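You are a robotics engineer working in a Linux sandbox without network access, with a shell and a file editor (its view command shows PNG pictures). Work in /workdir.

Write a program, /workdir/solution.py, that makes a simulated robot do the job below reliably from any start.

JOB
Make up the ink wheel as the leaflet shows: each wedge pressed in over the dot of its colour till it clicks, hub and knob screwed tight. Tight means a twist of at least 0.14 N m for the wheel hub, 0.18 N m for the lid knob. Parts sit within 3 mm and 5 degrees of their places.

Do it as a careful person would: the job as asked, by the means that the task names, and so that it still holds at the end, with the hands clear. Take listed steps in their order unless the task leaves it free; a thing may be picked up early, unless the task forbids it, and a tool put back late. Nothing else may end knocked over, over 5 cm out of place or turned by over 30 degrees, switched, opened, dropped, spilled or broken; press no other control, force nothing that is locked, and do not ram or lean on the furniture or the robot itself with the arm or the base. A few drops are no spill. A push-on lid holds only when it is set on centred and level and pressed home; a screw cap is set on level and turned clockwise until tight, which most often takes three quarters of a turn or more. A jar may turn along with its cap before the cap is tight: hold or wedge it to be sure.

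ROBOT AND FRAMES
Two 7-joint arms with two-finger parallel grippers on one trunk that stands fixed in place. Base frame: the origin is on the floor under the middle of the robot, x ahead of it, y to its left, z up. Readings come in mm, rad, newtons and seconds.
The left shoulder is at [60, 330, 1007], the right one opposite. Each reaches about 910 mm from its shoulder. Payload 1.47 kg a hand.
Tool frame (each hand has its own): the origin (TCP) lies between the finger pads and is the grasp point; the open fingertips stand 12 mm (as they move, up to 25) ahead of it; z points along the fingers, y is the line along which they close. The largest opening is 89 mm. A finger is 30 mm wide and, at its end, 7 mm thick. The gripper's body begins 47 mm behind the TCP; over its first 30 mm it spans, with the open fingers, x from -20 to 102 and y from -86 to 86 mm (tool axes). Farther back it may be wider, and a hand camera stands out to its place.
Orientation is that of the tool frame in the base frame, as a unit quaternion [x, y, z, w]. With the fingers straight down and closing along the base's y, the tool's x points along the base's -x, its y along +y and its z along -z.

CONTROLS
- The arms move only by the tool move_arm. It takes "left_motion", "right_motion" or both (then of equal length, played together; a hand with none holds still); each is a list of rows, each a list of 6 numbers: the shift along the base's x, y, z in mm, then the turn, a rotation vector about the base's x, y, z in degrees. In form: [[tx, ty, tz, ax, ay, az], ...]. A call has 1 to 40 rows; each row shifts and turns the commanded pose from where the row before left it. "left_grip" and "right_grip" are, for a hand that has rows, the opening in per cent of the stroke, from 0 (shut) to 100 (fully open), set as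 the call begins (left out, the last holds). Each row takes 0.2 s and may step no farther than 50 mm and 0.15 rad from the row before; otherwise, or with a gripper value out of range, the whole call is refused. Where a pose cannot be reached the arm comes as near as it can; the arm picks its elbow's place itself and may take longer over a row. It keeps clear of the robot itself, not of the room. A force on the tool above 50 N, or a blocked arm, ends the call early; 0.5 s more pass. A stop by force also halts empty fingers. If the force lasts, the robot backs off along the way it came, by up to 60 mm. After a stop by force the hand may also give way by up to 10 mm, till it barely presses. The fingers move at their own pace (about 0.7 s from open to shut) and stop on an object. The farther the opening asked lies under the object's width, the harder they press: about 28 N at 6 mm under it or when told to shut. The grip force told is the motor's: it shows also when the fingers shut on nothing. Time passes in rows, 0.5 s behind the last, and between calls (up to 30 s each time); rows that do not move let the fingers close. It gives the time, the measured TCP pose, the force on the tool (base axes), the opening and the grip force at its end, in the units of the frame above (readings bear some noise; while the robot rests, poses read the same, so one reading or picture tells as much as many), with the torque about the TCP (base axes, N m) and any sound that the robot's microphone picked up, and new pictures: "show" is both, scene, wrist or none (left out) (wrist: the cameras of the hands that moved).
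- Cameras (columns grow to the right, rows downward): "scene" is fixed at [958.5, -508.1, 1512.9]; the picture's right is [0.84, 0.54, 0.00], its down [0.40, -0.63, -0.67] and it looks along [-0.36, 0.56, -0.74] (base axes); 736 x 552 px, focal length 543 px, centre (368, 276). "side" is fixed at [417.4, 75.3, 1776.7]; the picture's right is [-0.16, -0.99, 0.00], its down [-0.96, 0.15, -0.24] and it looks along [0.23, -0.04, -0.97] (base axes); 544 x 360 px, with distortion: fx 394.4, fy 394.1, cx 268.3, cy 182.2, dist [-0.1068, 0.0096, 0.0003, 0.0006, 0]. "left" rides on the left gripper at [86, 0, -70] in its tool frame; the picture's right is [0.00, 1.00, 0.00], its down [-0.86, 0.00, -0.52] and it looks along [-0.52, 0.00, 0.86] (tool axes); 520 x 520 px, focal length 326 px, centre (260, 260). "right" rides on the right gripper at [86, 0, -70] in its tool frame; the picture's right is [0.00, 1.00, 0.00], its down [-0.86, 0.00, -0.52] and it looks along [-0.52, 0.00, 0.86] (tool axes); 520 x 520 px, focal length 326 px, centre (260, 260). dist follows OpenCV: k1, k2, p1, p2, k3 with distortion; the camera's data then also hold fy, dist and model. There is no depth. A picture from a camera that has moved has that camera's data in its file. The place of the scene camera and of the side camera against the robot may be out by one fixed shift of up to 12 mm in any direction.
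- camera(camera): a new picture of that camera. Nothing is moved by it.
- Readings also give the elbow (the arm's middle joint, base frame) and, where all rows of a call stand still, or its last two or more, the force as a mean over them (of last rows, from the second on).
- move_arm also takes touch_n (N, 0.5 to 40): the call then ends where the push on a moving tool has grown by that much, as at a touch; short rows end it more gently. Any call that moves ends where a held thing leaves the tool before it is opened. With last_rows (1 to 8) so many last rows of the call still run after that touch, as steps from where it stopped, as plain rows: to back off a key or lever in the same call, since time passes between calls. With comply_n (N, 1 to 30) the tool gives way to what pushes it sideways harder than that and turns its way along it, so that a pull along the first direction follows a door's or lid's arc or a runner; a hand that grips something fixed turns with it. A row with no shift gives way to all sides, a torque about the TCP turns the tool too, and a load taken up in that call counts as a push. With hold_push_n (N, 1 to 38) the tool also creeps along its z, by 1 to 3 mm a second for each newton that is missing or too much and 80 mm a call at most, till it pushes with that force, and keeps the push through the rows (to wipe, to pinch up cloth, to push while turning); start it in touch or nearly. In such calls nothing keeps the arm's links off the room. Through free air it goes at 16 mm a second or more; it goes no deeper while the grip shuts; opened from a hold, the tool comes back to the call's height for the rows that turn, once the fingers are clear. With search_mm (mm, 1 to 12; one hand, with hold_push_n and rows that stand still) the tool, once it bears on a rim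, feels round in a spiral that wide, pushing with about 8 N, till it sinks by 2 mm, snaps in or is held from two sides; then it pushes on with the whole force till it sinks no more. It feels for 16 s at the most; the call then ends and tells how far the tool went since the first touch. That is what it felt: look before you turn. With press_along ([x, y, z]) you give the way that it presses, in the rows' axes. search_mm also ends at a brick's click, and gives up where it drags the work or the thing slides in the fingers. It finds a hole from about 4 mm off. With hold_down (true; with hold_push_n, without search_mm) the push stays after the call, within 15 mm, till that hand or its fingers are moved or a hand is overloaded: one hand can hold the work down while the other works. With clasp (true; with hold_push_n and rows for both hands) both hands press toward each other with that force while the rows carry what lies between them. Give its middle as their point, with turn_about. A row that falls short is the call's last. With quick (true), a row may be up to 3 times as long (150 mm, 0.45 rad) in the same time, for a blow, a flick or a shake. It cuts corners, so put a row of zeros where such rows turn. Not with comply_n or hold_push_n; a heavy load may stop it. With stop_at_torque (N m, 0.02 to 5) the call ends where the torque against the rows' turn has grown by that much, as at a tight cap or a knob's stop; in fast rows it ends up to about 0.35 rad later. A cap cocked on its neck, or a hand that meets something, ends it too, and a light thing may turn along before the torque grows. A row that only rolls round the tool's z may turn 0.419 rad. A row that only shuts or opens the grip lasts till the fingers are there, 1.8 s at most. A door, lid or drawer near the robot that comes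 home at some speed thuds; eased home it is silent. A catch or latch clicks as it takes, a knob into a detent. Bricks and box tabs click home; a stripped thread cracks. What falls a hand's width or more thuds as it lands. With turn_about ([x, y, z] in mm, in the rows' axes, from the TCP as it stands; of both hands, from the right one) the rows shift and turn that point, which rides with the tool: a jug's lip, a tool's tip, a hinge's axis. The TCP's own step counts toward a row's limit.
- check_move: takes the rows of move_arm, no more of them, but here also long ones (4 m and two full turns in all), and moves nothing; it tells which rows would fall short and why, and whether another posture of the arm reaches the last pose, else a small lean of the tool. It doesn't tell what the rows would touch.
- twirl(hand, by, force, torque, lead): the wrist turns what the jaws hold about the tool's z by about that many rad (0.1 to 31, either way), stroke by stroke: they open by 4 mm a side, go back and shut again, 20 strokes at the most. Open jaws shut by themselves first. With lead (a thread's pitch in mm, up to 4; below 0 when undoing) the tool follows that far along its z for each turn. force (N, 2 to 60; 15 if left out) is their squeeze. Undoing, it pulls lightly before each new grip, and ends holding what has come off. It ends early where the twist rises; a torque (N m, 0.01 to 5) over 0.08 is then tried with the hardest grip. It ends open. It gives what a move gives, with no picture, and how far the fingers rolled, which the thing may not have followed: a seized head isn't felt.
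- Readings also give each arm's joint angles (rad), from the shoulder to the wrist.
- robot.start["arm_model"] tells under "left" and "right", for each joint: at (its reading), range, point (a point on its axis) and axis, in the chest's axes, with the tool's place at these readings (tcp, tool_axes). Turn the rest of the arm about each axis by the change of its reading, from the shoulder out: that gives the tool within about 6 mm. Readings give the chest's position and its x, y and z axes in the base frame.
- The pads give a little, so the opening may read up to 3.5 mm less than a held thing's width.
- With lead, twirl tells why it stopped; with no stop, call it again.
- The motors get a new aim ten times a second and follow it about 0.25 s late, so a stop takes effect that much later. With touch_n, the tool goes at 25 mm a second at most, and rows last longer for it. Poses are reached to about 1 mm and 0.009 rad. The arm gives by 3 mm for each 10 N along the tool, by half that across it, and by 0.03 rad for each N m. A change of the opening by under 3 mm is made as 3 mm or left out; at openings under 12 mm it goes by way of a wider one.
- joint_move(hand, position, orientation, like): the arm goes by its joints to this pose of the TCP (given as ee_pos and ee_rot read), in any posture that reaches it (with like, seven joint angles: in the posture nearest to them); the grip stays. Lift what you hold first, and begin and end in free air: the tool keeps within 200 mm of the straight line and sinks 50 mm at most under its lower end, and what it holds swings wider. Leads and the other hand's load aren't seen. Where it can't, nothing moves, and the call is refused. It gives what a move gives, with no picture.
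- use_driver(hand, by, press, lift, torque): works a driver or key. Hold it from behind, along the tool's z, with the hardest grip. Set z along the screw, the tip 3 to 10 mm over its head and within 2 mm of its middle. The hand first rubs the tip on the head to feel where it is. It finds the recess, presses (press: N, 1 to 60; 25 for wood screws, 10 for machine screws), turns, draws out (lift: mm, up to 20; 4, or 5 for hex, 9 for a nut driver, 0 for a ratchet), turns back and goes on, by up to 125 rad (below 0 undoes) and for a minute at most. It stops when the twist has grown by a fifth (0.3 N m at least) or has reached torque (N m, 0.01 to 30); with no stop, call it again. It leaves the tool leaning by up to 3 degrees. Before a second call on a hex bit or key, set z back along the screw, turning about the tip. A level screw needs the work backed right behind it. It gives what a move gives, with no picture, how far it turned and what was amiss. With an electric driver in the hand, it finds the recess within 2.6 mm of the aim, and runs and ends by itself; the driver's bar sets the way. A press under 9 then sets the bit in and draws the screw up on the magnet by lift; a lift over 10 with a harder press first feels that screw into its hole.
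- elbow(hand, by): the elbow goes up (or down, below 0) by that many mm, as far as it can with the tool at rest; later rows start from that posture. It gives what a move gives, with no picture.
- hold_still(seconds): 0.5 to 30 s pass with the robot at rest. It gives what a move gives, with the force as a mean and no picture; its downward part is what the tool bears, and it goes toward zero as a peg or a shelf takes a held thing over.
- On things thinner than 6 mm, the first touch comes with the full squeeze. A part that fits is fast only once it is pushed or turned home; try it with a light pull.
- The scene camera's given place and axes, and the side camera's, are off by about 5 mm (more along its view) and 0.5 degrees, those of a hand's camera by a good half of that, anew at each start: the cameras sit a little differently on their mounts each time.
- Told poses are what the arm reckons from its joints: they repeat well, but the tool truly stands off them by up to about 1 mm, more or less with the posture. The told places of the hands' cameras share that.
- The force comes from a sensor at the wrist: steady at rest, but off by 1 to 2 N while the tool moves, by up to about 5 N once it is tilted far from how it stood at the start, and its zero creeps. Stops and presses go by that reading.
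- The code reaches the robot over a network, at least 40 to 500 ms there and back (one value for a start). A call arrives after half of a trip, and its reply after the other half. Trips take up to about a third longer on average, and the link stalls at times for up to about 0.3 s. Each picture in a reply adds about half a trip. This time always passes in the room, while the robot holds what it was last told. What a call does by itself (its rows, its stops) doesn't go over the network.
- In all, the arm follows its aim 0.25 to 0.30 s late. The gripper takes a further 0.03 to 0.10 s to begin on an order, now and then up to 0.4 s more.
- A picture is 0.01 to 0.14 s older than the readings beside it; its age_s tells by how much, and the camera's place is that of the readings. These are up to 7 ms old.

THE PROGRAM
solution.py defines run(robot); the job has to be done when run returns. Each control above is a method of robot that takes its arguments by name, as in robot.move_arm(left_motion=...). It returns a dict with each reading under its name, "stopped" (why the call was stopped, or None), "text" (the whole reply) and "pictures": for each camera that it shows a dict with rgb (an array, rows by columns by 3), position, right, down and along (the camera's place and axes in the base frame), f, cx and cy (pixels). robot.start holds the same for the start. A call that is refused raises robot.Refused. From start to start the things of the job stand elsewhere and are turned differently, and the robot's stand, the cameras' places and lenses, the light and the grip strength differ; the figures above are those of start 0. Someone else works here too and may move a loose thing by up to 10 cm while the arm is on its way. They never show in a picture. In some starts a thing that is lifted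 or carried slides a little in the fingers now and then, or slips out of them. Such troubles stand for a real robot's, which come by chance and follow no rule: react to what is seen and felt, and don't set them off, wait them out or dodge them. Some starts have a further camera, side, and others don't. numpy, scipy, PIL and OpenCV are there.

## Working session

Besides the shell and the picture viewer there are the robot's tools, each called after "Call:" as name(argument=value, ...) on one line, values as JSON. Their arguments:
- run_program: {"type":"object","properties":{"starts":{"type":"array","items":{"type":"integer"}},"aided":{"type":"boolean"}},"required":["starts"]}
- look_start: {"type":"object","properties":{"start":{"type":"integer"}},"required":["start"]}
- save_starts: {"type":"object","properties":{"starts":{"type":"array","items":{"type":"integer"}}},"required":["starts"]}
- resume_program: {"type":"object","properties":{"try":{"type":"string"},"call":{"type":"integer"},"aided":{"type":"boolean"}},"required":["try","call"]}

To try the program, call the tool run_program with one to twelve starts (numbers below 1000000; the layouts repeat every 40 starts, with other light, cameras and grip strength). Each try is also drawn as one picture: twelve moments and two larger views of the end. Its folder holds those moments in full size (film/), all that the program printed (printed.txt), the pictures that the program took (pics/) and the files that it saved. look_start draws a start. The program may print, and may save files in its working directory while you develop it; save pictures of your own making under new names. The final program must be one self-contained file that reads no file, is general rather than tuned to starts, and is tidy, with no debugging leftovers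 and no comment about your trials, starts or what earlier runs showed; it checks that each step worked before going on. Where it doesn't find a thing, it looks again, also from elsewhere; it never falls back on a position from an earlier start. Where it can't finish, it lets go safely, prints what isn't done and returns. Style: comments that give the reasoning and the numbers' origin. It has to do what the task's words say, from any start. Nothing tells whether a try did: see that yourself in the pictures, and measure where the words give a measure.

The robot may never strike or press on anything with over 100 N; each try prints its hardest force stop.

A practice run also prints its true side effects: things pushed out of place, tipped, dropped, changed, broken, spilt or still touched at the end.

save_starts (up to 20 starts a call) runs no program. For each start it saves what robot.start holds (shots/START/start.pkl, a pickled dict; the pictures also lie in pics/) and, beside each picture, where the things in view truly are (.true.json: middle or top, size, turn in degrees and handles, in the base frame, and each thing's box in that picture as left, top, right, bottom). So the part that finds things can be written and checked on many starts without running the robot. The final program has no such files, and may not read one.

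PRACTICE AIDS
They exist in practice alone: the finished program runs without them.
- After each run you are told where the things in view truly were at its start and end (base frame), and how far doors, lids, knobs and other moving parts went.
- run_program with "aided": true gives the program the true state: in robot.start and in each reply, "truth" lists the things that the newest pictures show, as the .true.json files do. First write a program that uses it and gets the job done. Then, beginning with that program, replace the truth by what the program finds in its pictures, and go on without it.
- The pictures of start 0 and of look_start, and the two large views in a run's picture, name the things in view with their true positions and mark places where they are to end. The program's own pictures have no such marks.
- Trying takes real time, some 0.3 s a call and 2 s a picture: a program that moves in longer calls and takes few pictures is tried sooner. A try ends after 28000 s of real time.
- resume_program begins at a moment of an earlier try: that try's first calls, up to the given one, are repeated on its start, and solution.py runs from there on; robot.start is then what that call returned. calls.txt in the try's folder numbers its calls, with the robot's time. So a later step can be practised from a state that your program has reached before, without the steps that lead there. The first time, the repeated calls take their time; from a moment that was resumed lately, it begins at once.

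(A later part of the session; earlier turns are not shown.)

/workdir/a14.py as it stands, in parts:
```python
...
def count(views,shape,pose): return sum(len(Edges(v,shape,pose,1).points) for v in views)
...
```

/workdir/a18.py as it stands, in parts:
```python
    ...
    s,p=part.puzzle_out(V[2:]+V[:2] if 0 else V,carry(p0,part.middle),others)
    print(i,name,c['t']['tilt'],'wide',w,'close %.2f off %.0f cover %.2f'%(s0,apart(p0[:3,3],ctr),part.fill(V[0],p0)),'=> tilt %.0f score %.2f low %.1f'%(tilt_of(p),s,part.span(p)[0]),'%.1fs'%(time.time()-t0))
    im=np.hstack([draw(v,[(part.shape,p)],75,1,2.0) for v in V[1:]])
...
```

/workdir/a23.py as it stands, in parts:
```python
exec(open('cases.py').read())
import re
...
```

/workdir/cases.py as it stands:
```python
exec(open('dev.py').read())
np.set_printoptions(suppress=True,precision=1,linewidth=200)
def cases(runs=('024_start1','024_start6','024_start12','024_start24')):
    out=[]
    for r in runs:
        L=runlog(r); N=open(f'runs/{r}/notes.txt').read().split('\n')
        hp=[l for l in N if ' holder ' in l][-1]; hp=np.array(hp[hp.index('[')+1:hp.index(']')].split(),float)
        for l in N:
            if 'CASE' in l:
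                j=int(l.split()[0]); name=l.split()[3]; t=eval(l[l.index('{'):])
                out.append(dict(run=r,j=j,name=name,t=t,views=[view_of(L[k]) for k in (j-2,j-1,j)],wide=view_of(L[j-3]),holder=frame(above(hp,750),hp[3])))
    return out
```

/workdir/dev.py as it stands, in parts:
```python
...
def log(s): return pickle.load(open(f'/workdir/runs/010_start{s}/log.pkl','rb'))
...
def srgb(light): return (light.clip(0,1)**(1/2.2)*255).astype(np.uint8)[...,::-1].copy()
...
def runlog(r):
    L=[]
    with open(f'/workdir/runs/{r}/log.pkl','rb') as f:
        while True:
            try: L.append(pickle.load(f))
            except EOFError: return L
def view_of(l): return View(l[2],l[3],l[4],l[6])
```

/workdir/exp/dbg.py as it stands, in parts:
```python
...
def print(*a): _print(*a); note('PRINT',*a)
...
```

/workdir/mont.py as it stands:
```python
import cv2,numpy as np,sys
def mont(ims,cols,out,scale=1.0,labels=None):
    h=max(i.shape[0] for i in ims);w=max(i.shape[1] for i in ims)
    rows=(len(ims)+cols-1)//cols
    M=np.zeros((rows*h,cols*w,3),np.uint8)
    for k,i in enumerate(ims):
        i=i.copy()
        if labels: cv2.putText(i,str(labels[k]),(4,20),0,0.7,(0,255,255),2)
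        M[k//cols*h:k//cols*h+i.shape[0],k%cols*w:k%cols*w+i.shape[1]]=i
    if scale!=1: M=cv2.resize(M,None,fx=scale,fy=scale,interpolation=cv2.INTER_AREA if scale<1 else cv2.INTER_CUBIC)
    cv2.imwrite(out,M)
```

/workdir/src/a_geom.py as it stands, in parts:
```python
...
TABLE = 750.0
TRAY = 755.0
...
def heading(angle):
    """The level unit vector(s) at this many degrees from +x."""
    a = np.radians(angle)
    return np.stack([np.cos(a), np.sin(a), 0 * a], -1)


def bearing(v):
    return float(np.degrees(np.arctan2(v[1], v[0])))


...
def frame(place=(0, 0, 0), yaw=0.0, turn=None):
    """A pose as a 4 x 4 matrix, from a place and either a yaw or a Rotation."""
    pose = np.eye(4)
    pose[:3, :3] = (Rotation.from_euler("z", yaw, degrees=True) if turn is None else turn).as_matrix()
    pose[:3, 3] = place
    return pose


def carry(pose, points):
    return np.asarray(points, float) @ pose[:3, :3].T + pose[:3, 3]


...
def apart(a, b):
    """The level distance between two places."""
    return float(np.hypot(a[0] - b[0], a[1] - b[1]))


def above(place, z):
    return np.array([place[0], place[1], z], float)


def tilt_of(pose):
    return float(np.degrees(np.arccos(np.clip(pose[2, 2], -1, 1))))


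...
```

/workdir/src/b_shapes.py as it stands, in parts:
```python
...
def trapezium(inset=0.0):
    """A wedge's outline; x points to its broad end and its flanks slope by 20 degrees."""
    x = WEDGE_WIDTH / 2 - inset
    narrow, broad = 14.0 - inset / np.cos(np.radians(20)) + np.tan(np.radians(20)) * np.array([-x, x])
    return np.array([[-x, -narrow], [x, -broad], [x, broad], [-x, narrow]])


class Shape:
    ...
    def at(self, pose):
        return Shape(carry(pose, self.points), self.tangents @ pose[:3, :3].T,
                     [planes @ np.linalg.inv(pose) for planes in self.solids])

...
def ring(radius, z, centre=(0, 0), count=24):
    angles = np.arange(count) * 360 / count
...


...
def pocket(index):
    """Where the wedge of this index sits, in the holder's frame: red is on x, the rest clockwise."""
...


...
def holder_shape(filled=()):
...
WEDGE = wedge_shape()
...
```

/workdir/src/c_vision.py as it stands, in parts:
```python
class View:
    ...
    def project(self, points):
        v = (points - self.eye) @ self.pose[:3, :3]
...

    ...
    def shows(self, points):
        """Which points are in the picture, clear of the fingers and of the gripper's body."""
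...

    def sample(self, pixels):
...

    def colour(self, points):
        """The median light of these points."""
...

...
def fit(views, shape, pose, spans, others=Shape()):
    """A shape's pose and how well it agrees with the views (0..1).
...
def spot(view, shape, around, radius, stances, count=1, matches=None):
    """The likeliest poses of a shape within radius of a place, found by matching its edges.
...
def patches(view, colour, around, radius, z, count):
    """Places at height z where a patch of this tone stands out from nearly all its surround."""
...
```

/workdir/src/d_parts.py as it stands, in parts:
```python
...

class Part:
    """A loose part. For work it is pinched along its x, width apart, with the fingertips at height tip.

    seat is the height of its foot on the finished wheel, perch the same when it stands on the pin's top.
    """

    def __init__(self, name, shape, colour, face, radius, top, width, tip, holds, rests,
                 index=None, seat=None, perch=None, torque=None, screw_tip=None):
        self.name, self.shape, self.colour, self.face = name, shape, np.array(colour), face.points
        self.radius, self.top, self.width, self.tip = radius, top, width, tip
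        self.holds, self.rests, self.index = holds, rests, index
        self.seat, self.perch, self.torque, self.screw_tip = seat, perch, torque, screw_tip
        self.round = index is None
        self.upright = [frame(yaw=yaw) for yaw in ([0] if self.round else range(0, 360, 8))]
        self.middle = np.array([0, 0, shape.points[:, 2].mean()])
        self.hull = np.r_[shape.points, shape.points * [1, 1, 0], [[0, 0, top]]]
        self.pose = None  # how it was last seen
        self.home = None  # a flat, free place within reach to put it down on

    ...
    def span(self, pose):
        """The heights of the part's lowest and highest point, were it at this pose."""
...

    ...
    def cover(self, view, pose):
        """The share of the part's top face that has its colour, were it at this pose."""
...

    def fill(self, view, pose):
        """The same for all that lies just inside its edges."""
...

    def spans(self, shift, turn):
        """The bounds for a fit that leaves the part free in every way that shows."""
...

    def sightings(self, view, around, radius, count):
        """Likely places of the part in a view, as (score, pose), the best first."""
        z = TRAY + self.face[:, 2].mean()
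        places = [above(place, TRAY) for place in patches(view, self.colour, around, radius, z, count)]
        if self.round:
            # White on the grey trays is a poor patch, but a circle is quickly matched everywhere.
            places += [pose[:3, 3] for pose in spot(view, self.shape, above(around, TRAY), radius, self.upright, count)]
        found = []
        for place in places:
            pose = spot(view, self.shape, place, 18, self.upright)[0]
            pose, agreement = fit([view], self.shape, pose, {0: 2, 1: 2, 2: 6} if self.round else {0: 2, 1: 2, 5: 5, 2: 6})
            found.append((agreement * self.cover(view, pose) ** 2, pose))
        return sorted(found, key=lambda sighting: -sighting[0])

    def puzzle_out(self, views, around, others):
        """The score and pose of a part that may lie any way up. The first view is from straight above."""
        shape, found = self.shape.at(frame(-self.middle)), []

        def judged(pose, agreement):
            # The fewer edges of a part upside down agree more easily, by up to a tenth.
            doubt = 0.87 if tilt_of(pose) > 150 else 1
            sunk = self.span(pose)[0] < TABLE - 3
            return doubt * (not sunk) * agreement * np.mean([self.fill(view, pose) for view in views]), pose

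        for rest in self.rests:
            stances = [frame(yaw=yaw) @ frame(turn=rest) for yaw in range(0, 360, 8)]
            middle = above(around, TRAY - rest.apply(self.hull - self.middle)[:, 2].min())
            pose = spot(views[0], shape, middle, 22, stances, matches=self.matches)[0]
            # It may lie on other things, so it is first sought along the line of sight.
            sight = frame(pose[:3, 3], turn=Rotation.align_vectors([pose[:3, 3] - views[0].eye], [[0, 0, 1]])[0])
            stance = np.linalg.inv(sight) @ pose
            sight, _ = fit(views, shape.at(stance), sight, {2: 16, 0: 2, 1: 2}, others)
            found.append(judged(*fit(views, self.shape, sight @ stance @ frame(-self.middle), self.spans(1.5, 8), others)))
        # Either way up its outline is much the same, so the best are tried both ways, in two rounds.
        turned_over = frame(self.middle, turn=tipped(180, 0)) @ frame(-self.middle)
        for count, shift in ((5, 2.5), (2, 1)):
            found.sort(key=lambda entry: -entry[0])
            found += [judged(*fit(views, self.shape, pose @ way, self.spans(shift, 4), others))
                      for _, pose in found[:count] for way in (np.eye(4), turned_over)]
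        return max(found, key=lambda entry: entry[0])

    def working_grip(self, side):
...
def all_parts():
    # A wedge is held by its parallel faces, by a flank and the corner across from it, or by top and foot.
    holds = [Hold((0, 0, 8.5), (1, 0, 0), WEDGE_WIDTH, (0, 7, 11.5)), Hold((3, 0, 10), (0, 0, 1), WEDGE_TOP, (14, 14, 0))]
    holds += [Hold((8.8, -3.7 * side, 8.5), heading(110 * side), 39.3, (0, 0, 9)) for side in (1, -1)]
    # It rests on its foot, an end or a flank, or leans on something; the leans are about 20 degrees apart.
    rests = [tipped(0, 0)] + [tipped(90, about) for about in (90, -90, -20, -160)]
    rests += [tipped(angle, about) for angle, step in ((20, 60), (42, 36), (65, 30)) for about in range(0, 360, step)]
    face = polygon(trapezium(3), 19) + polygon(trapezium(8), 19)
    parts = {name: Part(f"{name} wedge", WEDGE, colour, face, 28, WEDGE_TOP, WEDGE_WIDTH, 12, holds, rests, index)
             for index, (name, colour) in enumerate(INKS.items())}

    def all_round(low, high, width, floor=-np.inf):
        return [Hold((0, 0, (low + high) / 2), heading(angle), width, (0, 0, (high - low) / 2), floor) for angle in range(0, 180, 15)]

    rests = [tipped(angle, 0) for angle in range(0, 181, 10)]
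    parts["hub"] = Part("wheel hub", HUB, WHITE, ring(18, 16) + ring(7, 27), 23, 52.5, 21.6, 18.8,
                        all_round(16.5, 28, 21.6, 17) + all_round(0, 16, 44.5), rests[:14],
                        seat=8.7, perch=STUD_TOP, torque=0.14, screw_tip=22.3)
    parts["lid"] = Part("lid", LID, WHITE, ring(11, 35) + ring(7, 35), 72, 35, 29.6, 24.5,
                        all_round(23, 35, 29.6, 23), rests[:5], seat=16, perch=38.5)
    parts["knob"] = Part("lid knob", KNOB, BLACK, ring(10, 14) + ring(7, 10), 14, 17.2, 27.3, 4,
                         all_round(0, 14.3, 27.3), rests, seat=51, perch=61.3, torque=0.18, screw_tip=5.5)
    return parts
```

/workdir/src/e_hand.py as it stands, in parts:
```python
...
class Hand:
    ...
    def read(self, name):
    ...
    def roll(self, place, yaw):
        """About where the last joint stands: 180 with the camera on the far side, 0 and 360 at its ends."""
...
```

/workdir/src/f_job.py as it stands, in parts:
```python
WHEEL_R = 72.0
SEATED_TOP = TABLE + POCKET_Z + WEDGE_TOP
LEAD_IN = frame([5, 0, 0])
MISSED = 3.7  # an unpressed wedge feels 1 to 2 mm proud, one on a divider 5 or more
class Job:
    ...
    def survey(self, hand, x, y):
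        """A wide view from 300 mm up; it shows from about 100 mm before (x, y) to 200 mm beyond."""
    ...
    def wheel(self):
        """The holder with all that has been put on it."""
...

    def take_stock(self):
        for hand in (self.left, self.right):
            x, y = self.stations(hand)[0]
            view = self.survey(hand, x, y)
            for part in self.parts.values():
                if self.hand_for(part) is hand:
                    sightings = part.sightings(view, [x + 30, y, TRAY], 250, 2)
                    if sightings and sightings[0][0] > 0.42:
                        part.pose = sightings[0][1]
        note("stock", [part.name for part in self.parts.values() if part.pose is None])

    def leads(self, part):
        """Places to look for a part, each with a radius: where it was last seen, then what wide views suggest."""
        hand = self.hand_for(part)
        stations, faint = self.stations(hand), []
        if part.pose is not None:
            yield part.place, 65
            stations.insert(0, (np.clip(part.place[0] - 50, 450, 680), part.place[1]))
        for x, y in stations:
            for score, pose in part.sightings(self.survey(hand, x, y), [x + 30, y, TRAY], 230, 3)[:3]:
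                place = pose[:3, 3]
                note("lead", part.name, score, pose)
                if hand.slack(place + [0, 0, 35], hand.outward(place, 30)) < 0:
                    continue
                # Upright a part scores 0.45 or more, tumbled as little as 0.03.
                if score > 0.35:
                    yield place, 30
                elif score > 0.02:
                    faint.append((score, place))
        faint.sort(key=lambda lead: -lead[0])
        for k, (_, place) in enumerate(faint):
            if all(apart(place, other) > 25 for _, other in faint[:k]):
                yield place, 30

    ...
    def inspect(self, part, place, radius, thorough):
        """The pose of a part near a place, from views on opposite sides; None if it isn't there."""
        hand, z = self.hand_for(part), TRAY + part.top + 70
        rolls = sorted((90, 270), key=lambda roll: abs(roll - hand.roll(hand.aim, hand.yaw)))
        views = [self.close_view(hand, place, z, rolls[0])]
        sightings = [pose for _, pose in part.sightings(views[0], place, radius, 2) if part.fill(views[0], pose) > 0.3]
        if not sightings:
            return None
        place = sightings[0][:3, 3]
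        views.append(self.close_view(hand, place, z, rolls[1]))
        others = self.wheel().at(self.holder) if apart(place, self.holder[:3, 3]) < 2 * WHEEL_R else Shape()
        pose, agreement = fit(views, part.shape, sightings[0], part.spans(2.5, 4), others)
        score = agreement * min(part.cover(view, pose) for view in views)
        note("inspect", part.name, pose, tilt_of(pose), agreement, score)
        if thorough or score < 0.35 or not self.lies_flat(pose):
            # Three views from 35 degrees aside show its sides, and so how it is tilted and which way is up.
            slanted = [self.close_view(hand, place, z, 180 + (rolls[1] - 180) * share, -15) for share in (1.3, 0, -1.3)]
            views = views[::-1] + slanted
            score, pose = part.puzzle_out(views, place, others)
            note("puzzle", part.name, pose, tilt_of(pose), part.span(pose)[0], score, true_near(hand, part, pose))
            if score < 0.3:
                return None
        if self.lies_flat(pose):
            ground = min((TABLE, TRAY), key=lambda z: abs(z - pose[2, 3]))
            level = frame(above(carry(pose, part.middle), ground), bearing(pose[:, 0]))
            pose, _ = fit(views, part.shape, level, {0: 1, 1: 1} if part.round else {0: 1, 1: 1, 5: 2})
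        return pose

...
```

```bash
cd /workdir && ls runs | tr '\n' ' '; cat > a24.py <<'E'
exec(open('cases.py').read())
import re,os
np.set_printoptions(suppress=True,precision=2,linewidth=200)
P=all_parts()
def vivid(part,V,pose):
    out=[]
    for v in V:
        f=carry(pose,part.face); ok=v.shows(f)
        out.append(np.log(np.percentile(np.ptp(v.sample(v.project(f[ok])),axis=-1),85)) if ok.sum()>10 else np.nan)
    return np.array(out)
for r in sorted(glob.glob('runs/02[235]_start*')):
    r=r[5:]; L=runlog(r); N=open(f'runs/{r}/notes.txt').read().split('\n'); first={}; rows=[]
    for l in N:
        m=re.match(r'(\d+) t\d+ (inspect) (\w+) wedge \[(.*?)\] (\S+) (.*)',l)
        if not m or m[3] in first: continue
        j=int(m[1]); part=P[m[3]]; p=np.array(m[4].split(),float); pose=frame(p[:3],p[3])
        first[m[3]]=vivid(part,[view_of(L[k]) for k in (j-1,j)],pose).max()
        wide=[k for k in range(j) if L[k][1]=='left' and L[k][3][2,3]>990]
        first[m[3]]=(first[m[3]],vivid(part,[view_of(L[wide[0]])],pose)[0])
    H=[(int(l.split()[0]),np.array(l[l.index('[')+1:l.index(']')].split(),float)) for l in N if ' holder [' in l]
    last=max(int(l.split()[0]) for l in N if ' press ' in l)
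    s=''
    for n,(a,w) in first.items():
        j0=max(int(l.split()[0]) for l in N if f'in hand {n}' in l) if any(f'in hand {n}' in l for l in N) else 0
        later=[vivid(P[n],[view_of(L[j])],frame(above(h,750),h[3])@pocket(P[n].index))[0] for j,h in H if j0<j<=last and L[j][1]=='left']
        s+=' %s %.1f w%+.1f h%+.1f'%(n[:3],a,w-a,np.nanmax(later)-a if later else np.nan)
    print(r,s)
E
python3 a24.py 2>&1 | grep -v -e Warn -e 's+='
```

```text
003_start0 004_start1 005_start1 006_start1 007_start1 008_start1 009_start1 010_start11 010_start13 010_start17 010_start24 010_start26 010_start27 010_start29 010_start3 010_start32 010_start8 011_start1 012_start1 013_start1 014_start12 014_start6 015_start6 016_start6 017_start6 018_start6 019_start6 020_start6 021_start0 021_start1 021_start12 021_start24 022_start1 022_start24 022_start6 023_start11 023_start17 023_start27 023_start29 023_start3 023_start32 024_start1 024_start12 024_start24 024_start6 025_start1 025_start17 022_start1 
022_start24 
022_start6 
023_start11 
023_start17 
023_start27 
023_start29 
023_start3 
023_start32 
025_start1  yel -1.3 w+0.1 h+0.1 ora -1.6 w+0.1 h+0.4 red -1.9 w+0.1 h+0.2 blu -2.1 w+0.1 h+0.4 tea -2.2 w-0.0 h+0.3 gre -2.7 w+0.1 h+0.4 bro -3.2 w-0.1 h+0.1 pin -1.8 w+0.1 h-0.3 pur -2.4 w-0.0 h+nan
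025_start17  yel -1.0 w-0.3 h+0.2 ora -1.7 w+0.1 h+0.8 red -2.0 w-0.1 h+0.6 blu -2.0 w-0.3 h+0.2 tea -2.4 w-0.1 h+1.4
```

```bash
cd /workdir && cat > a25.py <<'E'
exec(open('cases.py').read())
import re
np.set_printoptions(suppress=True,precision=1,linewidth=250)
P=all_parts()
Z=np.arange(24,-3,-1.0)
def prof(part,V,pose):
    c=trapezium(); s=np.linspace(.2,.8,12)[:,None]
    for v in V:
        best=None
        for a,b in zip(c,np.roll(c,-1,0)):
            n=pose[:3,:3]@heading(bearing(b-a)-90); d=v.eye-carry(pose,[*(a+b)/2,10]); f=n@d/np.linalg.norm(d)
            if best is None or f>best[0]: best=(f,a,b)
        f,a,b=best
        if f<0.3: continue
        pr=np.array([np.log(np.median(np.ptp(v.sample(v.project(carry(pose,np.c_[a+s*(b-a),np.full(12,z)]))),axis=-1))+1e-4) for z in Z])
        print('   f%.2f'%f,' '.join('%4.1f'%x for x in pr-pr[14]))
print('        ',' '.join('%4.0f'%x for x in Z))
n=0
for r in ('025_start17','025_start1'):
    L=runlog(r)
    for l in open(f'runs/{r}/notes.txt'):
        m=re.match(r'(\d+) t\d+ (puzzle) (\w+) wedge \[(.*?)\] (\S+) (.*)',l)
        if not m or float(m[5])>5: continue
        j=int(m[1]); part=P[m[3]]; p=np.array(m[4].split(),float); pose=frame(p[:3],p[3])
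        if r[-2:]=='17' and j>70: continue
        V=[view_of(L[k]) for k in range(j-4,j+1)]
        pose,_=fit(V,WEDGE,pose,part.spans(1,2))
        print(r,j,m[3],m[6]); prof(part,V,pose)
E
python3 a25.py 2>&1 | grep -v -e Warn -e 's+='
```

```text
           24   23   22   21   20   19   18   17   16   15   14   13   12   11   10    9    8    7    6    5    4    3    2    1    0   -1   -2
025_start17 24 yellow 749.41 0.57 TRUE tilt 0 off 4
   f0.38  0.8 -0.0 -0.5 -0.1  0.7  0.9  0.8  0.4  0.0  0.1  0.2  0.1  0.1  0.1  0.0 -0.1 -0.1 -0.1 -0.1 -0.1 -0.2 -0.1 -0.1 -1.0 -2.5 -2.2 -2.0
   f0.45  0.5  0.4 -0.3 -0.9 -0.5 -0.5 -0.4  0.4  0.3  0.1  0.2  0.2  0.1  0.1  0.0 -0.0 -0.1 -0.2 -0.2 -0.1 -0.3 -0.2 -0.1 -0.6 -7.5 -3.3 -2.9
   f0.32  2.0  1.7  0.3 -0.4 -0.3 -0.9 -1.2 -0.7  0.1  0.2  0.1  0.1  0.1  0.1  0.0 -0.1 -0.2 -0.3 -0.3 -0.4 -0.4 -0.4 -0.5 -1.1 -3.1 -6.2 -4.0
025_start17 36 red 749.42 0.52 TRUE tilt 0 off 2
   f0.48  0.6  0.6  0.3 -0.1 -0.2 -0.1 -0.3  0.0  0.1  0.1  0.2  0.2  0.1  0.1  0.0 -0.0 -0.1 -0.2 -0.3 -0.4 -0.4 -0.5 -0.5 -1.0 -2.1 -3.1 -3.0
   f0.45  1.8  1.8  1.1 -0.3 -0.1  0.3  0.8  0.8  0.3  0.1  0.2  0.1  0.1  0.1  0.0 -0.1 -0.2 -0.3 -0.4 -0.4 -0.4 -0.5 -0.7 -0.9 -1.8 -5.2 -3.8
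   f0.45  0.6 -0.1 -0.5 -0.4  0.1  0.6  0.5  0.2  0.1  0.1  0.2  0.2  0.1  0.1  0.0  0.0  0.0 -0.0 -0.0 -0.1 -0.1 -0.2 -0.3 -0.6 -1.2 -1.5 -1.5
025_start17 52 teal 750.31 0.45 TRUE tilt 180 off 7
   f0.36  1.6  1.6  1.5  0.5  0.6  0.9  0.4  0.0  0.1  0.0 -0.0 -0.0  0.1  0.1  0.0 -0.1 -0.1 -0.2 -0.2 -0.2 -0.4 -0.4 -1.1 -2.5 -1.8 -1.5 -1.3
   f0.38  2.7  2.8  2.8  1.9 -0.5  1.3  0.8 -0.0  0.2  0.1  0.2  0.2  0.1  0.0  0.0 -0.0 -0.1 -0.2 -0.2 -0.3 -0.4 -0.3 -0.7 -2.4 -4.9 -4.3 -4.2
   f0.42  1.8  1.8  1.9  1.7  0.4  0.7  0.8  0.1  0.1  0.1  0.2  0.1  0.1  0.1  0.0 -0.1 -0.1 -0.1 -0.1 -0.2 -0.2 -0.2 -0.4 -1.7 -4.0 -2.6 -2.2
025_start17 59 teal 755.38 0.40 TRUE tilt 180 off 7
   f0.49  2.7  2.7  2.6  2.6  2.2 -4.9  0.9  0.7  0.3  0.5  0.5  0.4  0.2  0.2  0.0 -0.3 -0.4 -0.6 -0.9 -1.1 -1.2 -1.3 -2.8 -1.5 -0.7 -0.7 -0.6
   f0.35  1.8  1.8  1.8  1.3  0.6  1.1  1.0  0.5  0.3  0.4  0.4  0.3  0.2  0.1  0.0 -0.0 -0.1 -0.1 -0.1 -0.2 -0.4 -0.3  0.0  0.2  0.2  0.3  0.4
025_start17 67 teal 755.27 0.37 TRUE tilt 180 off 7
   f0.33  1.7  1.7  1.4  0.7  0.9  0.9  0.6  0.3  0.2  0.2  0.2  0.2  0.1  0.1  0.0 -0.0 -0.1 -0.1 -0.1 -0.2 -0.3 -0.1  0.1  0.1  0.1  0.2  0.2
   f0.48  2.7  2.7  2.7  2.6  1.5  1.1  1.8  0.5  0.6  0.7  0.5  0.5  0.3  0.2  0.0 -0.2 -0.4 -0.8 -1.1 -1.1 -1.2 -1.3 -2.0 -0.9 -0.7 -0.6 -0.5
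   f0.30  3.4  3.5  3.3  1.7  0.5  1.6  1.2 -0.6 -0.4  0.1  0.1  0.1 -0.0 -0.0  0.0  0.0 -0.7 -2.0  2.0  2.8  2.8  2.7  2.7  2.7  2.7  2.7  2.7
025_start1 41 red 754.07 0.43 TRUE tilt 0 off 1
   f0.31  0.6  0.4  0.3  0.3  0.3  0.3  0.3  0.3  0.3  0.2  0.2  0.1  0.1  0.0  0.0 -0.0 -0.1 -0.1 -0.2 -0.3 -0.4 -0.4 -0.6 -0.8 -1.2 -1.6 -2.1
   f0.49  1.2  1.1  0.8  0.1 -0.5 -0.5 -0.3 -0.1  0.1  0.2  0.2  0.2  0.1  0.1  0.0 -0.0 -0.1 -0.2 -0.3 -0.4 -0.5 -0.6 -0.8 -1.1 -1.8 -2.6 -3.3
   f0.34  1.1  0.7  0.6  0.6  0.7  0.7  0.7  0.5  0.4  0.3  0.2  0.2  0.1  0.1  0.0 -0.0 -0.1 -0.2 -0.3 -0.4 -0.6 -0.8 -1.2 -1.6 -2.1 -2.2 -1.8
025_start1 53 teal 759.50 0.47 TRUE tilt 0 off 7
   f0.51 -0.2 -0.3 -0.4 -0.6 -0.7 -0.6 -0.5 -0.2 -0.0  0.1  0.1  0.1  0.0  0.0  0.0 -0.0 -0.1 -0.1 -0.2 -0.2 -0.2 -0.3 -0.4 -0.8 -1.6 -1.5 -1.2
   f0.48  1.2  1.1  0.7  0.1 -0.3 -0.5 -0.4 -0.2  0.0  0.1  0.1  0.1  0.0  0.0  0.0 -0.0 -0.1 -0.2 -0.2 -0.3 -0.3 -0.5 -0.9 -1.8 -2.9 -4.1 -4.4
   f0.43  0.1 -0.1 -0.2 -0.1  0.1  0.2  0.3  0.2  0.2  0.1  0.1  0.1  0.1  0.0  0.0 -0.0 -0.1 -0.1 -0.2 -0.2 -0.3 -0.3 -0.4 -0.5 -0.6 -0.7 -0.6
025_start1 66 green 753.92 0.48 TRUE tilt 0 off 7
   f0.47  0.2  0.1 -0.0 -0.1 -0.1 -0.1  0.1  0.2  0.3  0.3  0.2  0.1  0.1  0.0  0.0 -0.0 -0.1 -0.2 -0.2 -0.2 -0.3 -0.4 -0.5 -0.7 -1.0 -1.2 -1.3
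   f0.42  1.0  0.7  0.3 -0.2 -0.4 -0.6 -0.4 -0.0  0.2  0.3  0.2  0.2  0.2  0.1  0.0 -0.0 -0.1 -0.2 -0.3 -0.4 -0.4 -0.6 -0.9 -1.3 -1.6 -1.7 -1.8
   f0.32  0.5  0.3  0.0 -0.1 -0.1  0.0  0.1  0.1  0.2  0.2  0.2  0.1  0.1  0.0  0.0 -0.1 -0.1 -0.1 -0.2 -0.2 -0.3 -0.4 -0.5 -0.6 -0.7 -0.7 -0.8
025_start1 116 purple 753.12 0.46 TRUE tilt 0 off 7
   f0.42 -0.5 -0.6 -0.5 -0.4 -0.3 -0.1  0.1  0.1  0.1  0.0  0.0  0.0  0.0  0.0  0.0 -0.0 -0.1 -0.1 -0.1 -0.2 -0.4 -0.6 -0.8 -1.2 -1.5 -1.5 -1.4
   f0.44  0.9  0.4  0.1  0.3  0.5  0.5  0.4  0.4  0.3  0.3  0.2  0.1  0.1  0.0  0.0 -0.1 -0.1 -0.2 -0.3 -0.4 -0.5 -0.8 -1.0 -1.1 -1.1 -0.8 -0.8
   f0.55 -0.3 -0.4 -0.5 -0.5 -0.5 -0.5 -0.4 -0.1  0.1  0.2  0.1  0.1  0.1  0.0  0.0 -0.1 -0.1 -0.1 -0.2 -0.2 -0.3 -0.5 -0.8 -1.3 -2.0 -2.3 -2.2
025_start1 122 purple 754.46 0.50 TRUE tilt 0 off 7
   f0.51 -0.3 -0.4 -0.5 -0.6 -0.6 -0.6 -0.4 -0.1  0.0  0.1  0.1  0.1  0.1  0.1  0.0 -0.0 -0.1 -0.2 -0.2 -0.3 -0.4 -0.5 -0.7 -1.0 -1.5 -1.9 -2.1
   f0.42  1.0  0.6  0.3  0.3  0.5  0.6  0.6  0.5  0.3  0.2  0.1  0.1  0.0  0.0  0.0 -0.1 -0.2 -0.3 -0.4 -0.5 -0.6 -0.9 -0.9 -1.0 -1.1 -1.0 -0.8
   f0.43 -0.4 -0.5 -0.5 -0.5 -0.3 -0.2 -0.0  0.1  0.1  0.1  0.1  0.1  0.1  0.0  0.0 -0.0 -0.1 -0.1 -0.1 -0.2 -0.3 -0.6 -0.8 -1.2 -1.6 -1.5 -1.4
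```

```bash
cd /workdir && cat > a21.py <<'E'
exec(open('dev.py').read())
np.set_printoptions(suppress=True,precision=2,linewidth=200)
P=all_parts()
def crop(v,c,half=55,k=3,gain=1.5):
    im=cv2.resize(srgb(v.light*gain),None,fx=k,fy=k,interpolation=cv2.INTER_CUBIC)
    c=((v.project(np.array(c,float))+.5)*k).astype(int); h=half*k
    im=cv2.copyMakeBorder(im,h,h,h,h,0); c=np.clip(c,0,520*k); return im[c[1]:c[1]+2*h,c[0]:c[0]+2*h]
L=runlog('025_start1'); rows=[]
for j,c in ((158,[573,-77,799]),(192,[573,-77,799])):
    rows.append(np.hstack([crop(view_of(L[k]),c,gain=2.5) for k in range(j-4,j+1)]))
import re
for l in open('runs/025_start1/notes.txt'):
    if 'inspect lid knob' in l:
        print(l); j=int(l.split()[0]); p=np.array(l[l.index('[')+1:l.index(']')].split(),float); break
rows.append(np.hstack([crop(view_of(L[k]),p[:3]+[0,0,8],gain=2.5) for k in (j-1,j,j-1,j,j)]))
cv2.imwrite('v/inv.png',np.vstack(rows))
E
python3 a21.py
```

```text
152 t2361 inspect lid knob [ 581.73 -165.15  754.03    0.02] 1.69 0.62 0.53
```

View /workdir/v/inv.png

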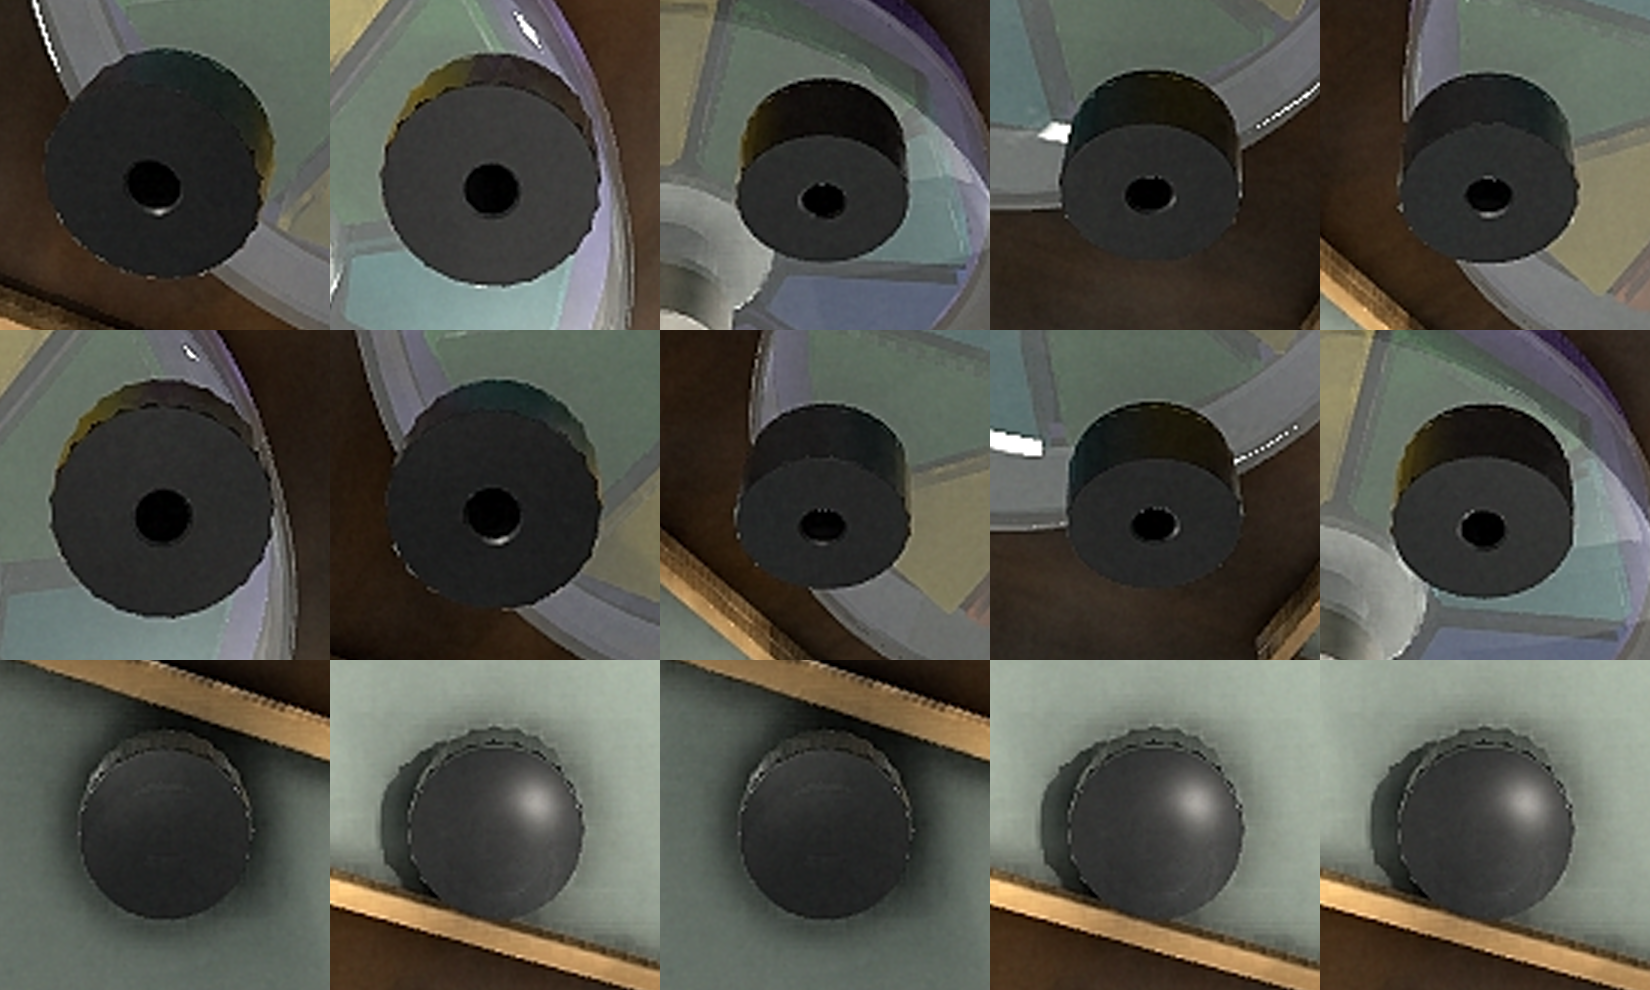

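```bash
cd /workdir && cp -r src src_v3 && python3 - <<'E'
import re
def sub(f,a,b,n=1):
    s=open(f).read(); assert s.count(a)>=1,(f,a); assert n!=1 or s.count(a)==1,(f,a,s.count(a)); open(f,'w').write(s.replace(a,b))
d='src/d_parts.py'
sub(d,'''class Part:
    """A loose part. For work''','''def pad_missing(views, pose):
    """Whether a wedge that seems to stand at this pose is in truth upside down.

    The pad is about 2.5 times darker than the body, so on at least one side its edge shows darker
    than the body under it. Spread between the channels is compared, since a white sheen leaves it alone.
    """
    corners, steps = trapezium(), []
    for view, (a, b) in product(views, zip(corners, np.roll(corners, -1, 0))):
        sight = carry(np.linalg.inv(pose), view.eye) - [*(a + b) / 2, 10]
        edge, body = (carry(pose, [[*point, z] for point in np.linspace(a, b, 12)[2:-2] for z in heights])
                      for heights in ((18, 19, 20, 21, 22), (12, 13, 14, 15)))
        if heading(bearing(b - a) - 90) @ sight > 0.3 * np.linalg.norm(sight) and view.shows(edge).all():
            steps.append(np.ptp(view.colour(edge)) / (np.ptp(view.colour(body)) + 1e-4))
    note("pad", np.log(np.sort(steps)))
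    return min(steps, default=0) > 1.2


def hole_shows(views, pose):
    """The same for the knob: its hole is under a third as bright as the face round it."""
    hole, face = (carry(pose, ring(radius, 14.3).points) for radius in (1.5, 6))
    note("hole", np.array([view.colour(hole).sum() / view.colour(face).sum() for view in views]))
    return np.median([view.colour(hole).sum() / view.colour(face).sum() for view in views]) < 0.55


class Part:
    """A loose part. For work''')
sub(d,'''                 index=None, seat=None, perch=None, torque=None, screw_tip=None):''','''                 overturned=None, index=None, seat=None, perch=None, torque=None, screw_tip=None):''')
sub(d,'''        self.holds, self.rests, self.index = holds, rests, index''','''        self.holds, self.rests, self.overturned, self.index = holds, rests, overturned, index''')
sub(d,'''    def sightings(self, view, around, radius, count):
        """Likely places of the part in a view, as (score, pose), the best first."""
        z = TRAY + self.face[:, 2].mean()
        places = [above(place, TRAY) for place in patches(view, self.colour, around, radius, z, count)]
        if self.round:
            # White on the grey trays is a poor patch, but a circle is quickly matched everywhere.
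            places += [pose[:3, 3] for pose in spot(view, self.shape, above(around, TRAY), radius, self.upright, count)]
        found = []
        for place in places:
            pose = spot(view, self.shape, place, 18, self.upright)[0]
            pose, agreement = fit([view], self.shape, pose, {0: 2, 1: 2, 2: 6} if self.round else {0: 2, 1: 2, 5: 5, 2: 6})
            found.append((agreement * self.cover(view, pose) ** 2, pose))
        return sorted(found, key=lambda sighting: -sighting[0])

    def puzzle_out(self, views, around, others):
        """The score and pose of a part that may lie any way up. The first view is from straight above."""
        shape, found = self.shape.at(frame(-self.middle)), []

        def judged(pose, agreement):
            # The fewer edges of a part upside down agree more easily, by up to a tenth.
            doubt = 0.87 if tilt_of(pose) > 150 else 1
            sunk = self.span(pose)[0] < TABLE - 3
            return doubt * (not sunk) * agreement * np.mean([self.fill(view, pose) for view in views]), pose

        for rest in self.rests:
            stances = [frame(yaw=yaw) @ frame(turn=rest) for yaw in range(0, 360, 8)]
            middle = above(around, TRAY - rest.apply(self.hull - self.middle)[:, 2].min())
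''','''    def sightings(self, view, areas, count):
        """Likely places of the part in a view, as (score, pose), the best first.

        Each area is a place on the ground that the part may stand on, and a radius.
        """
        places, found = [], []
        for around, radius in areas:
            z = around[2] + self.face[:, 2].mean()
            places += [above(place, around[2]) for place in patches(view, self.colour, around, radius, z, count)]
            if self.round:
                # White on the grey trays is a poor patch, but a circle is quickly matched everywhere.
                places += [pose[:3, 3] for pose in spot(view, self.shape, around, radius, self.upright, count)]
        for place in places:
            pose = spot(view, self.shape, place, 18, self.upright)[0]
            pose, agreement = fit([view], self.shape, pose, {0: 2, 1: 2, 2: 6} if self.round else {0: 2, 1: 2, 5: 5, 2: 6})
            found.append((agreement * max(self.cover(view, pose), 0.4 * self.fill(view, pose)) ** 2, pose))
        return sorted(found, key=lambda sighting: -sighting[0])

    def puzzle_out(self, views, around, grounds, others):
        """The score and pose of a part that may lie any way up, on ground at one of these heights.

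        The first view is from straight above.
        """
        shape, found = self.shape.at(frame(-self.middle)), []

        def judged(pose, agreement):
            sunk = self.span(pose)[0] < TABLE - 3
            return (not sunk) * agreement * np.mean([self.fill(view, pose) for view in views]), pose

        for ground, rest in product(grounds, self.rests):
            stances = [frame(yaw=yaw) @ frame(turn=rest) for yaw in range(0, 360, 8)]
            middle = above(around, ground - rest.apply(self.hull - self.middle)[:, 2].min())
''')
sub(d,'''        return max(found, key=lambda entry: entry[0])
''','''        score, pose = max(found, key=lambda entry: entry[0])
        if self.overturned and abs(tilt_of(pose) - 90) > 50:
            # Lying about level, its edges don't tell top from foot.
            ways = [fit(views, self.shape, pose @ way, self.spans(1.5, 3), others)[0] for way in (np.eye(4), turned_over)]
            ways.sort(key=tilt_of)
            pose = ways[int(self.overturned(views, ways[0]))]
        return score, pose
''')
sub(d,'''12, holds, rests, index)
             for''','''12, holds, rests,
                        pad_missing, index)
             for''')
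sub(d,'''all_round(0, 14.3, 27.3), rests, seat=51''','''all_round(0, 14.3, 27.3), rests, hole_shows, seat=51''')
f='src/f_job.py'
sub(f,'''LEAD_IN =''','''LID_TOP = TABLE + 39.0
LEAD_IN =''')
sub(f,'''part.sightings(view, [x + 30, y, TRAY], 250, 2)''','''part.sightings(view, self.areas([x + 30, y], 250), 2)''')
sub(f,'''    def take_stock(self):''','''    def areas(self, place, radius):
        """Where to seek a part near a place: at the trays' height and, if it may have fallen there, on the wheel."""
        areas = [(above(place, TRAY), radius)]
        if self.fitted and apart(place, self.holder[:3, 3]) < radius + WHEEL_R:
            top = LID_TOP if self.parts["lid"] in self.fitted else SEATED_TOP
            areas.append((above(place, top), radius) if radius < WHEEL_R else (above(self.holder[:3, 3], top), WHEEL_R))
        return areas

    def take_stock(self):''')
sub(f,'''part.sightings(self.survey(hand, x, y), [x + 30, y, TRAY], 230, 3)[:3]''','''part.sightings(self.survey(hand, x, y), self.areas([x + 30, y], 230), 3)[:4]''')
sub(f,'''        sightings = [pose for _, pose in part.sightings(views[0], place, radius, 2) if part.fill(views[0], pose) > 0.3]
''','''        sightings = [pose for _, pose in part.sightings(views[0], self.areas(place, radius), 2)
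                     if part.fill(views[0], pose) > 0.3]
''')
sub(f,'''part.puzzle_out(views, place, others)''','''part.puzzle_out(views, place, [ground[2] for ground, _ in self.areas(place, 10)], others)''')
E
cat > a26.py <<'E'
exec(open('dev.py').read())
import re
np.set_printoptions(suppress=True,precision=2,linewidth=250)
def note(*a): print('     ',*a)
P=all_parts()
for r in sys.argv[1:]:
    L=runlog(r); seen=set(); H=None; filled=[]
    for l in open(f'runs/{r}/notes.txt'):
        if ' holder [' in l: H=np.array(l[l.index('[')+1:l.index(']')].split(),float)
        m=re.match(r'(\d+) t\d+ (puzzle) (.*?) \[(.*?)\] (\S+) (\S+) (\S+) TRUE tilt (\d+) off (\d+)',l)
        if not m: continue
        j=int(m[1]); name=m[3].replace(' wedge','').replace('wheel ','').replace('lid knob','knob'); part=P[name]; p=np.array(m[4].split(),float)
        if name=='knob' and j>200: continue
        if r=='025_start17' and j>70: continue
        V=[view_of(L[k]) for k in (j-3,j-4,j-2,j-1,j)]
        v=V[0]; around=v.eye.copy()
        t0=time.time()
        on=apart(p,H)<82 and name!='yellow'
        ar=[(above(p,755),40)]+[(above(p,789 if name=='knob' else 774.6),40)]*on
        S=part.sightings(v,ar,2)
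        s,q=part.puzzle_out(V,S[0][1][:3,3],[a[0][2] for a in ar],holder_shape().at(frame(above(H,750),H[3])))
        print(r,j,name,'was',m[5],m[7],'TRUE',m[8],'off',m[9],'sight %.2f'%S[0][0],'=> tilt %.0f score %.2f low %.1f'%(tilt_of(q),s,part.span(q)[0]),'%.0fs'%(time.time()-t0))
E
timeout 550 python3 a26.py 025_start17 025_start1
```

```text
      pad [-0.64 -0.55  0.58]
025_start17 24 yellow was 1.05 0.57 TRUE 0 off 4 sight 0.75 => tilt 1 score 0.58 low 749.4 15s
      pad [-0.27 -0.01  0.06]
025_start17 36 red was 1.14 0.52 TRUE 0 off 2 sight 0.59 => tilt 1 score 0.54 low 749.4 16s
      pad [0.73 0.74 0.74]
025_start17 52 teal was 0.40 0.45 TRUE 180 off 7 sight 0.00 => tilt 180 score 0.49 low 749.0 16s
      pad [0.78 1.39]
025_start17 59 teal was 0.66 0.40 TRUE 180 off 7 sight 0.04 => tilt 179 score 0.40 low 753.9 28s
      pad [0.69 1.05]
025_start17 67 teal was 1.06 0.37 TRUE 180 off 7 sight 0.02 => tilt 179 score 0.37 low 753.9 27s
      pad [-0.88 -0.86 -0.57]
025_start1 18 yellow was 35.56 0.37 TRUE 36 off 4 sight 0.33 => tilt 36 score 0.37 low 749.2 15s
025_start1 34 red was 90.36 0.35 TRUE 90 off 2 sight 0.04 => tilt 90 score 0.36 low 749.3 28s
      pad [-0.12  0.11  0.44]
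025_start1 41 red was 0.62 0.43 TRUE 0 off 1 sight 0.63 => tilt 1 score 0.43 low 754.1 14s
      pad [-0.59 -0.56 -0.29 -0.03]
025_start1 53 teal was 2.15 0.47 TRUE 0 off 7 sight 0.56 => tilt 2 score 0.47 low 759.5 27s
      pad [-0.58 -0.15 -0.09]
025_start1 66 green was 1.16 0.48 TRUE 0 off 7 sight 0.61 => tilt 1 score 0.52 low 754.0 16s
      pad [-0.37 -0.3 ]
025_start1 75 brown was 16.20 0.43 TRUE 16 off 6 sight 0.42 => tilt 16 score 0.43 low 754.6 33s
025_start1 91 purple was 95.09 0.15 TRUE 0 off 43 sight 0.11 => tilt 78 score 0.26 low 757.8 36s
025_start1 104 purple was 95.65 0.15 TRUE 0 off 43 sight 0.17 => tilt 76 score 0.42 low 754.2 34s
025_start1 109 purple was 76.26 0.39 TRUE 76 off 7 sight 0.13 => tilt 76 score 0.39 low 754.3 41s
      pad [-0.56 -0.24  0.03  0.24]
025_start1 116 purple was 2.88 0.46 TRUE 0 off 7 sight 0.44 => tilt 3 score 0.51 low 753.1 21s
      pad [-0.64 -0.27 -0.22  0.34]
025_start1 122 purple was 0.16 0.50 TRUE 0 off 7 sight 0.67 => tilt 0 score 0.56 low 754.3 19s
025_start1 131 hub was 22.31 0.75 TRUE 22 off 12 sight 0.41 => tilt 22 score 0.75 low 749.9 9s
025_start1 145 lid was 3.73 0.47 TRUE 2 off 9 sight 0.64 => tilt 4 score 0.48 low 752.7 6s
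      hole [0. 0. 0. 0. 0.]
025_start1 158 knob was 3.32 0.17 TRUE 180 off 39 sight 0.78 => tilt 180 score 0.62 low 789.6 14s
      hole [0.   0.   0.01 0.   0.  ]
025_start1 164 knob was 11.44 0.18 TRUE 180 off 25 sight 0.59 => tilt 180 score 0.60 low 789.7 14s
      hole [0.   0.   0.01 0.   0.  ]
025_start1 169 knob was 16.15 0.15 TRUE 180 off 40 sight 0.60 => tilt 180 score 0.62 low 789.5 16s
      hole [0.   0.   0.01 0.   0.  ]
025_start1 175 knob was 26.57 0.20 TRUE 180 off 14 sight 0.66 => tilt 180 score 0.62 low 789.7 15s
      hole [0. 0. 0. 0. 0.]
025_start1 180 knob was 28.66 0.18 TRUE 180 off 14 sight 0.55 => tilt 180 score 0.63 low 789.7 13s
025_start1 186 knob was 61.13 0.16 TRUE 180 off 281 sight 0.31 => tilt 90 score 0.16 low 757.2 7s
      hole [0.   0.   0.01 0.   0.  ]
025_start1 192 knob was 4.24 0.26 TRUE 180 off 14 sight 0.59 => tilt 180 score 0.60 low 789.6 14s
      hole [0.   0.   0.01 0.   0.  ]
025_start1 197 knob was 13.66 0.19 TRUE 180 off 14 sight 0.58 => tilt 179 score 0.61 low 789.6 14s
```

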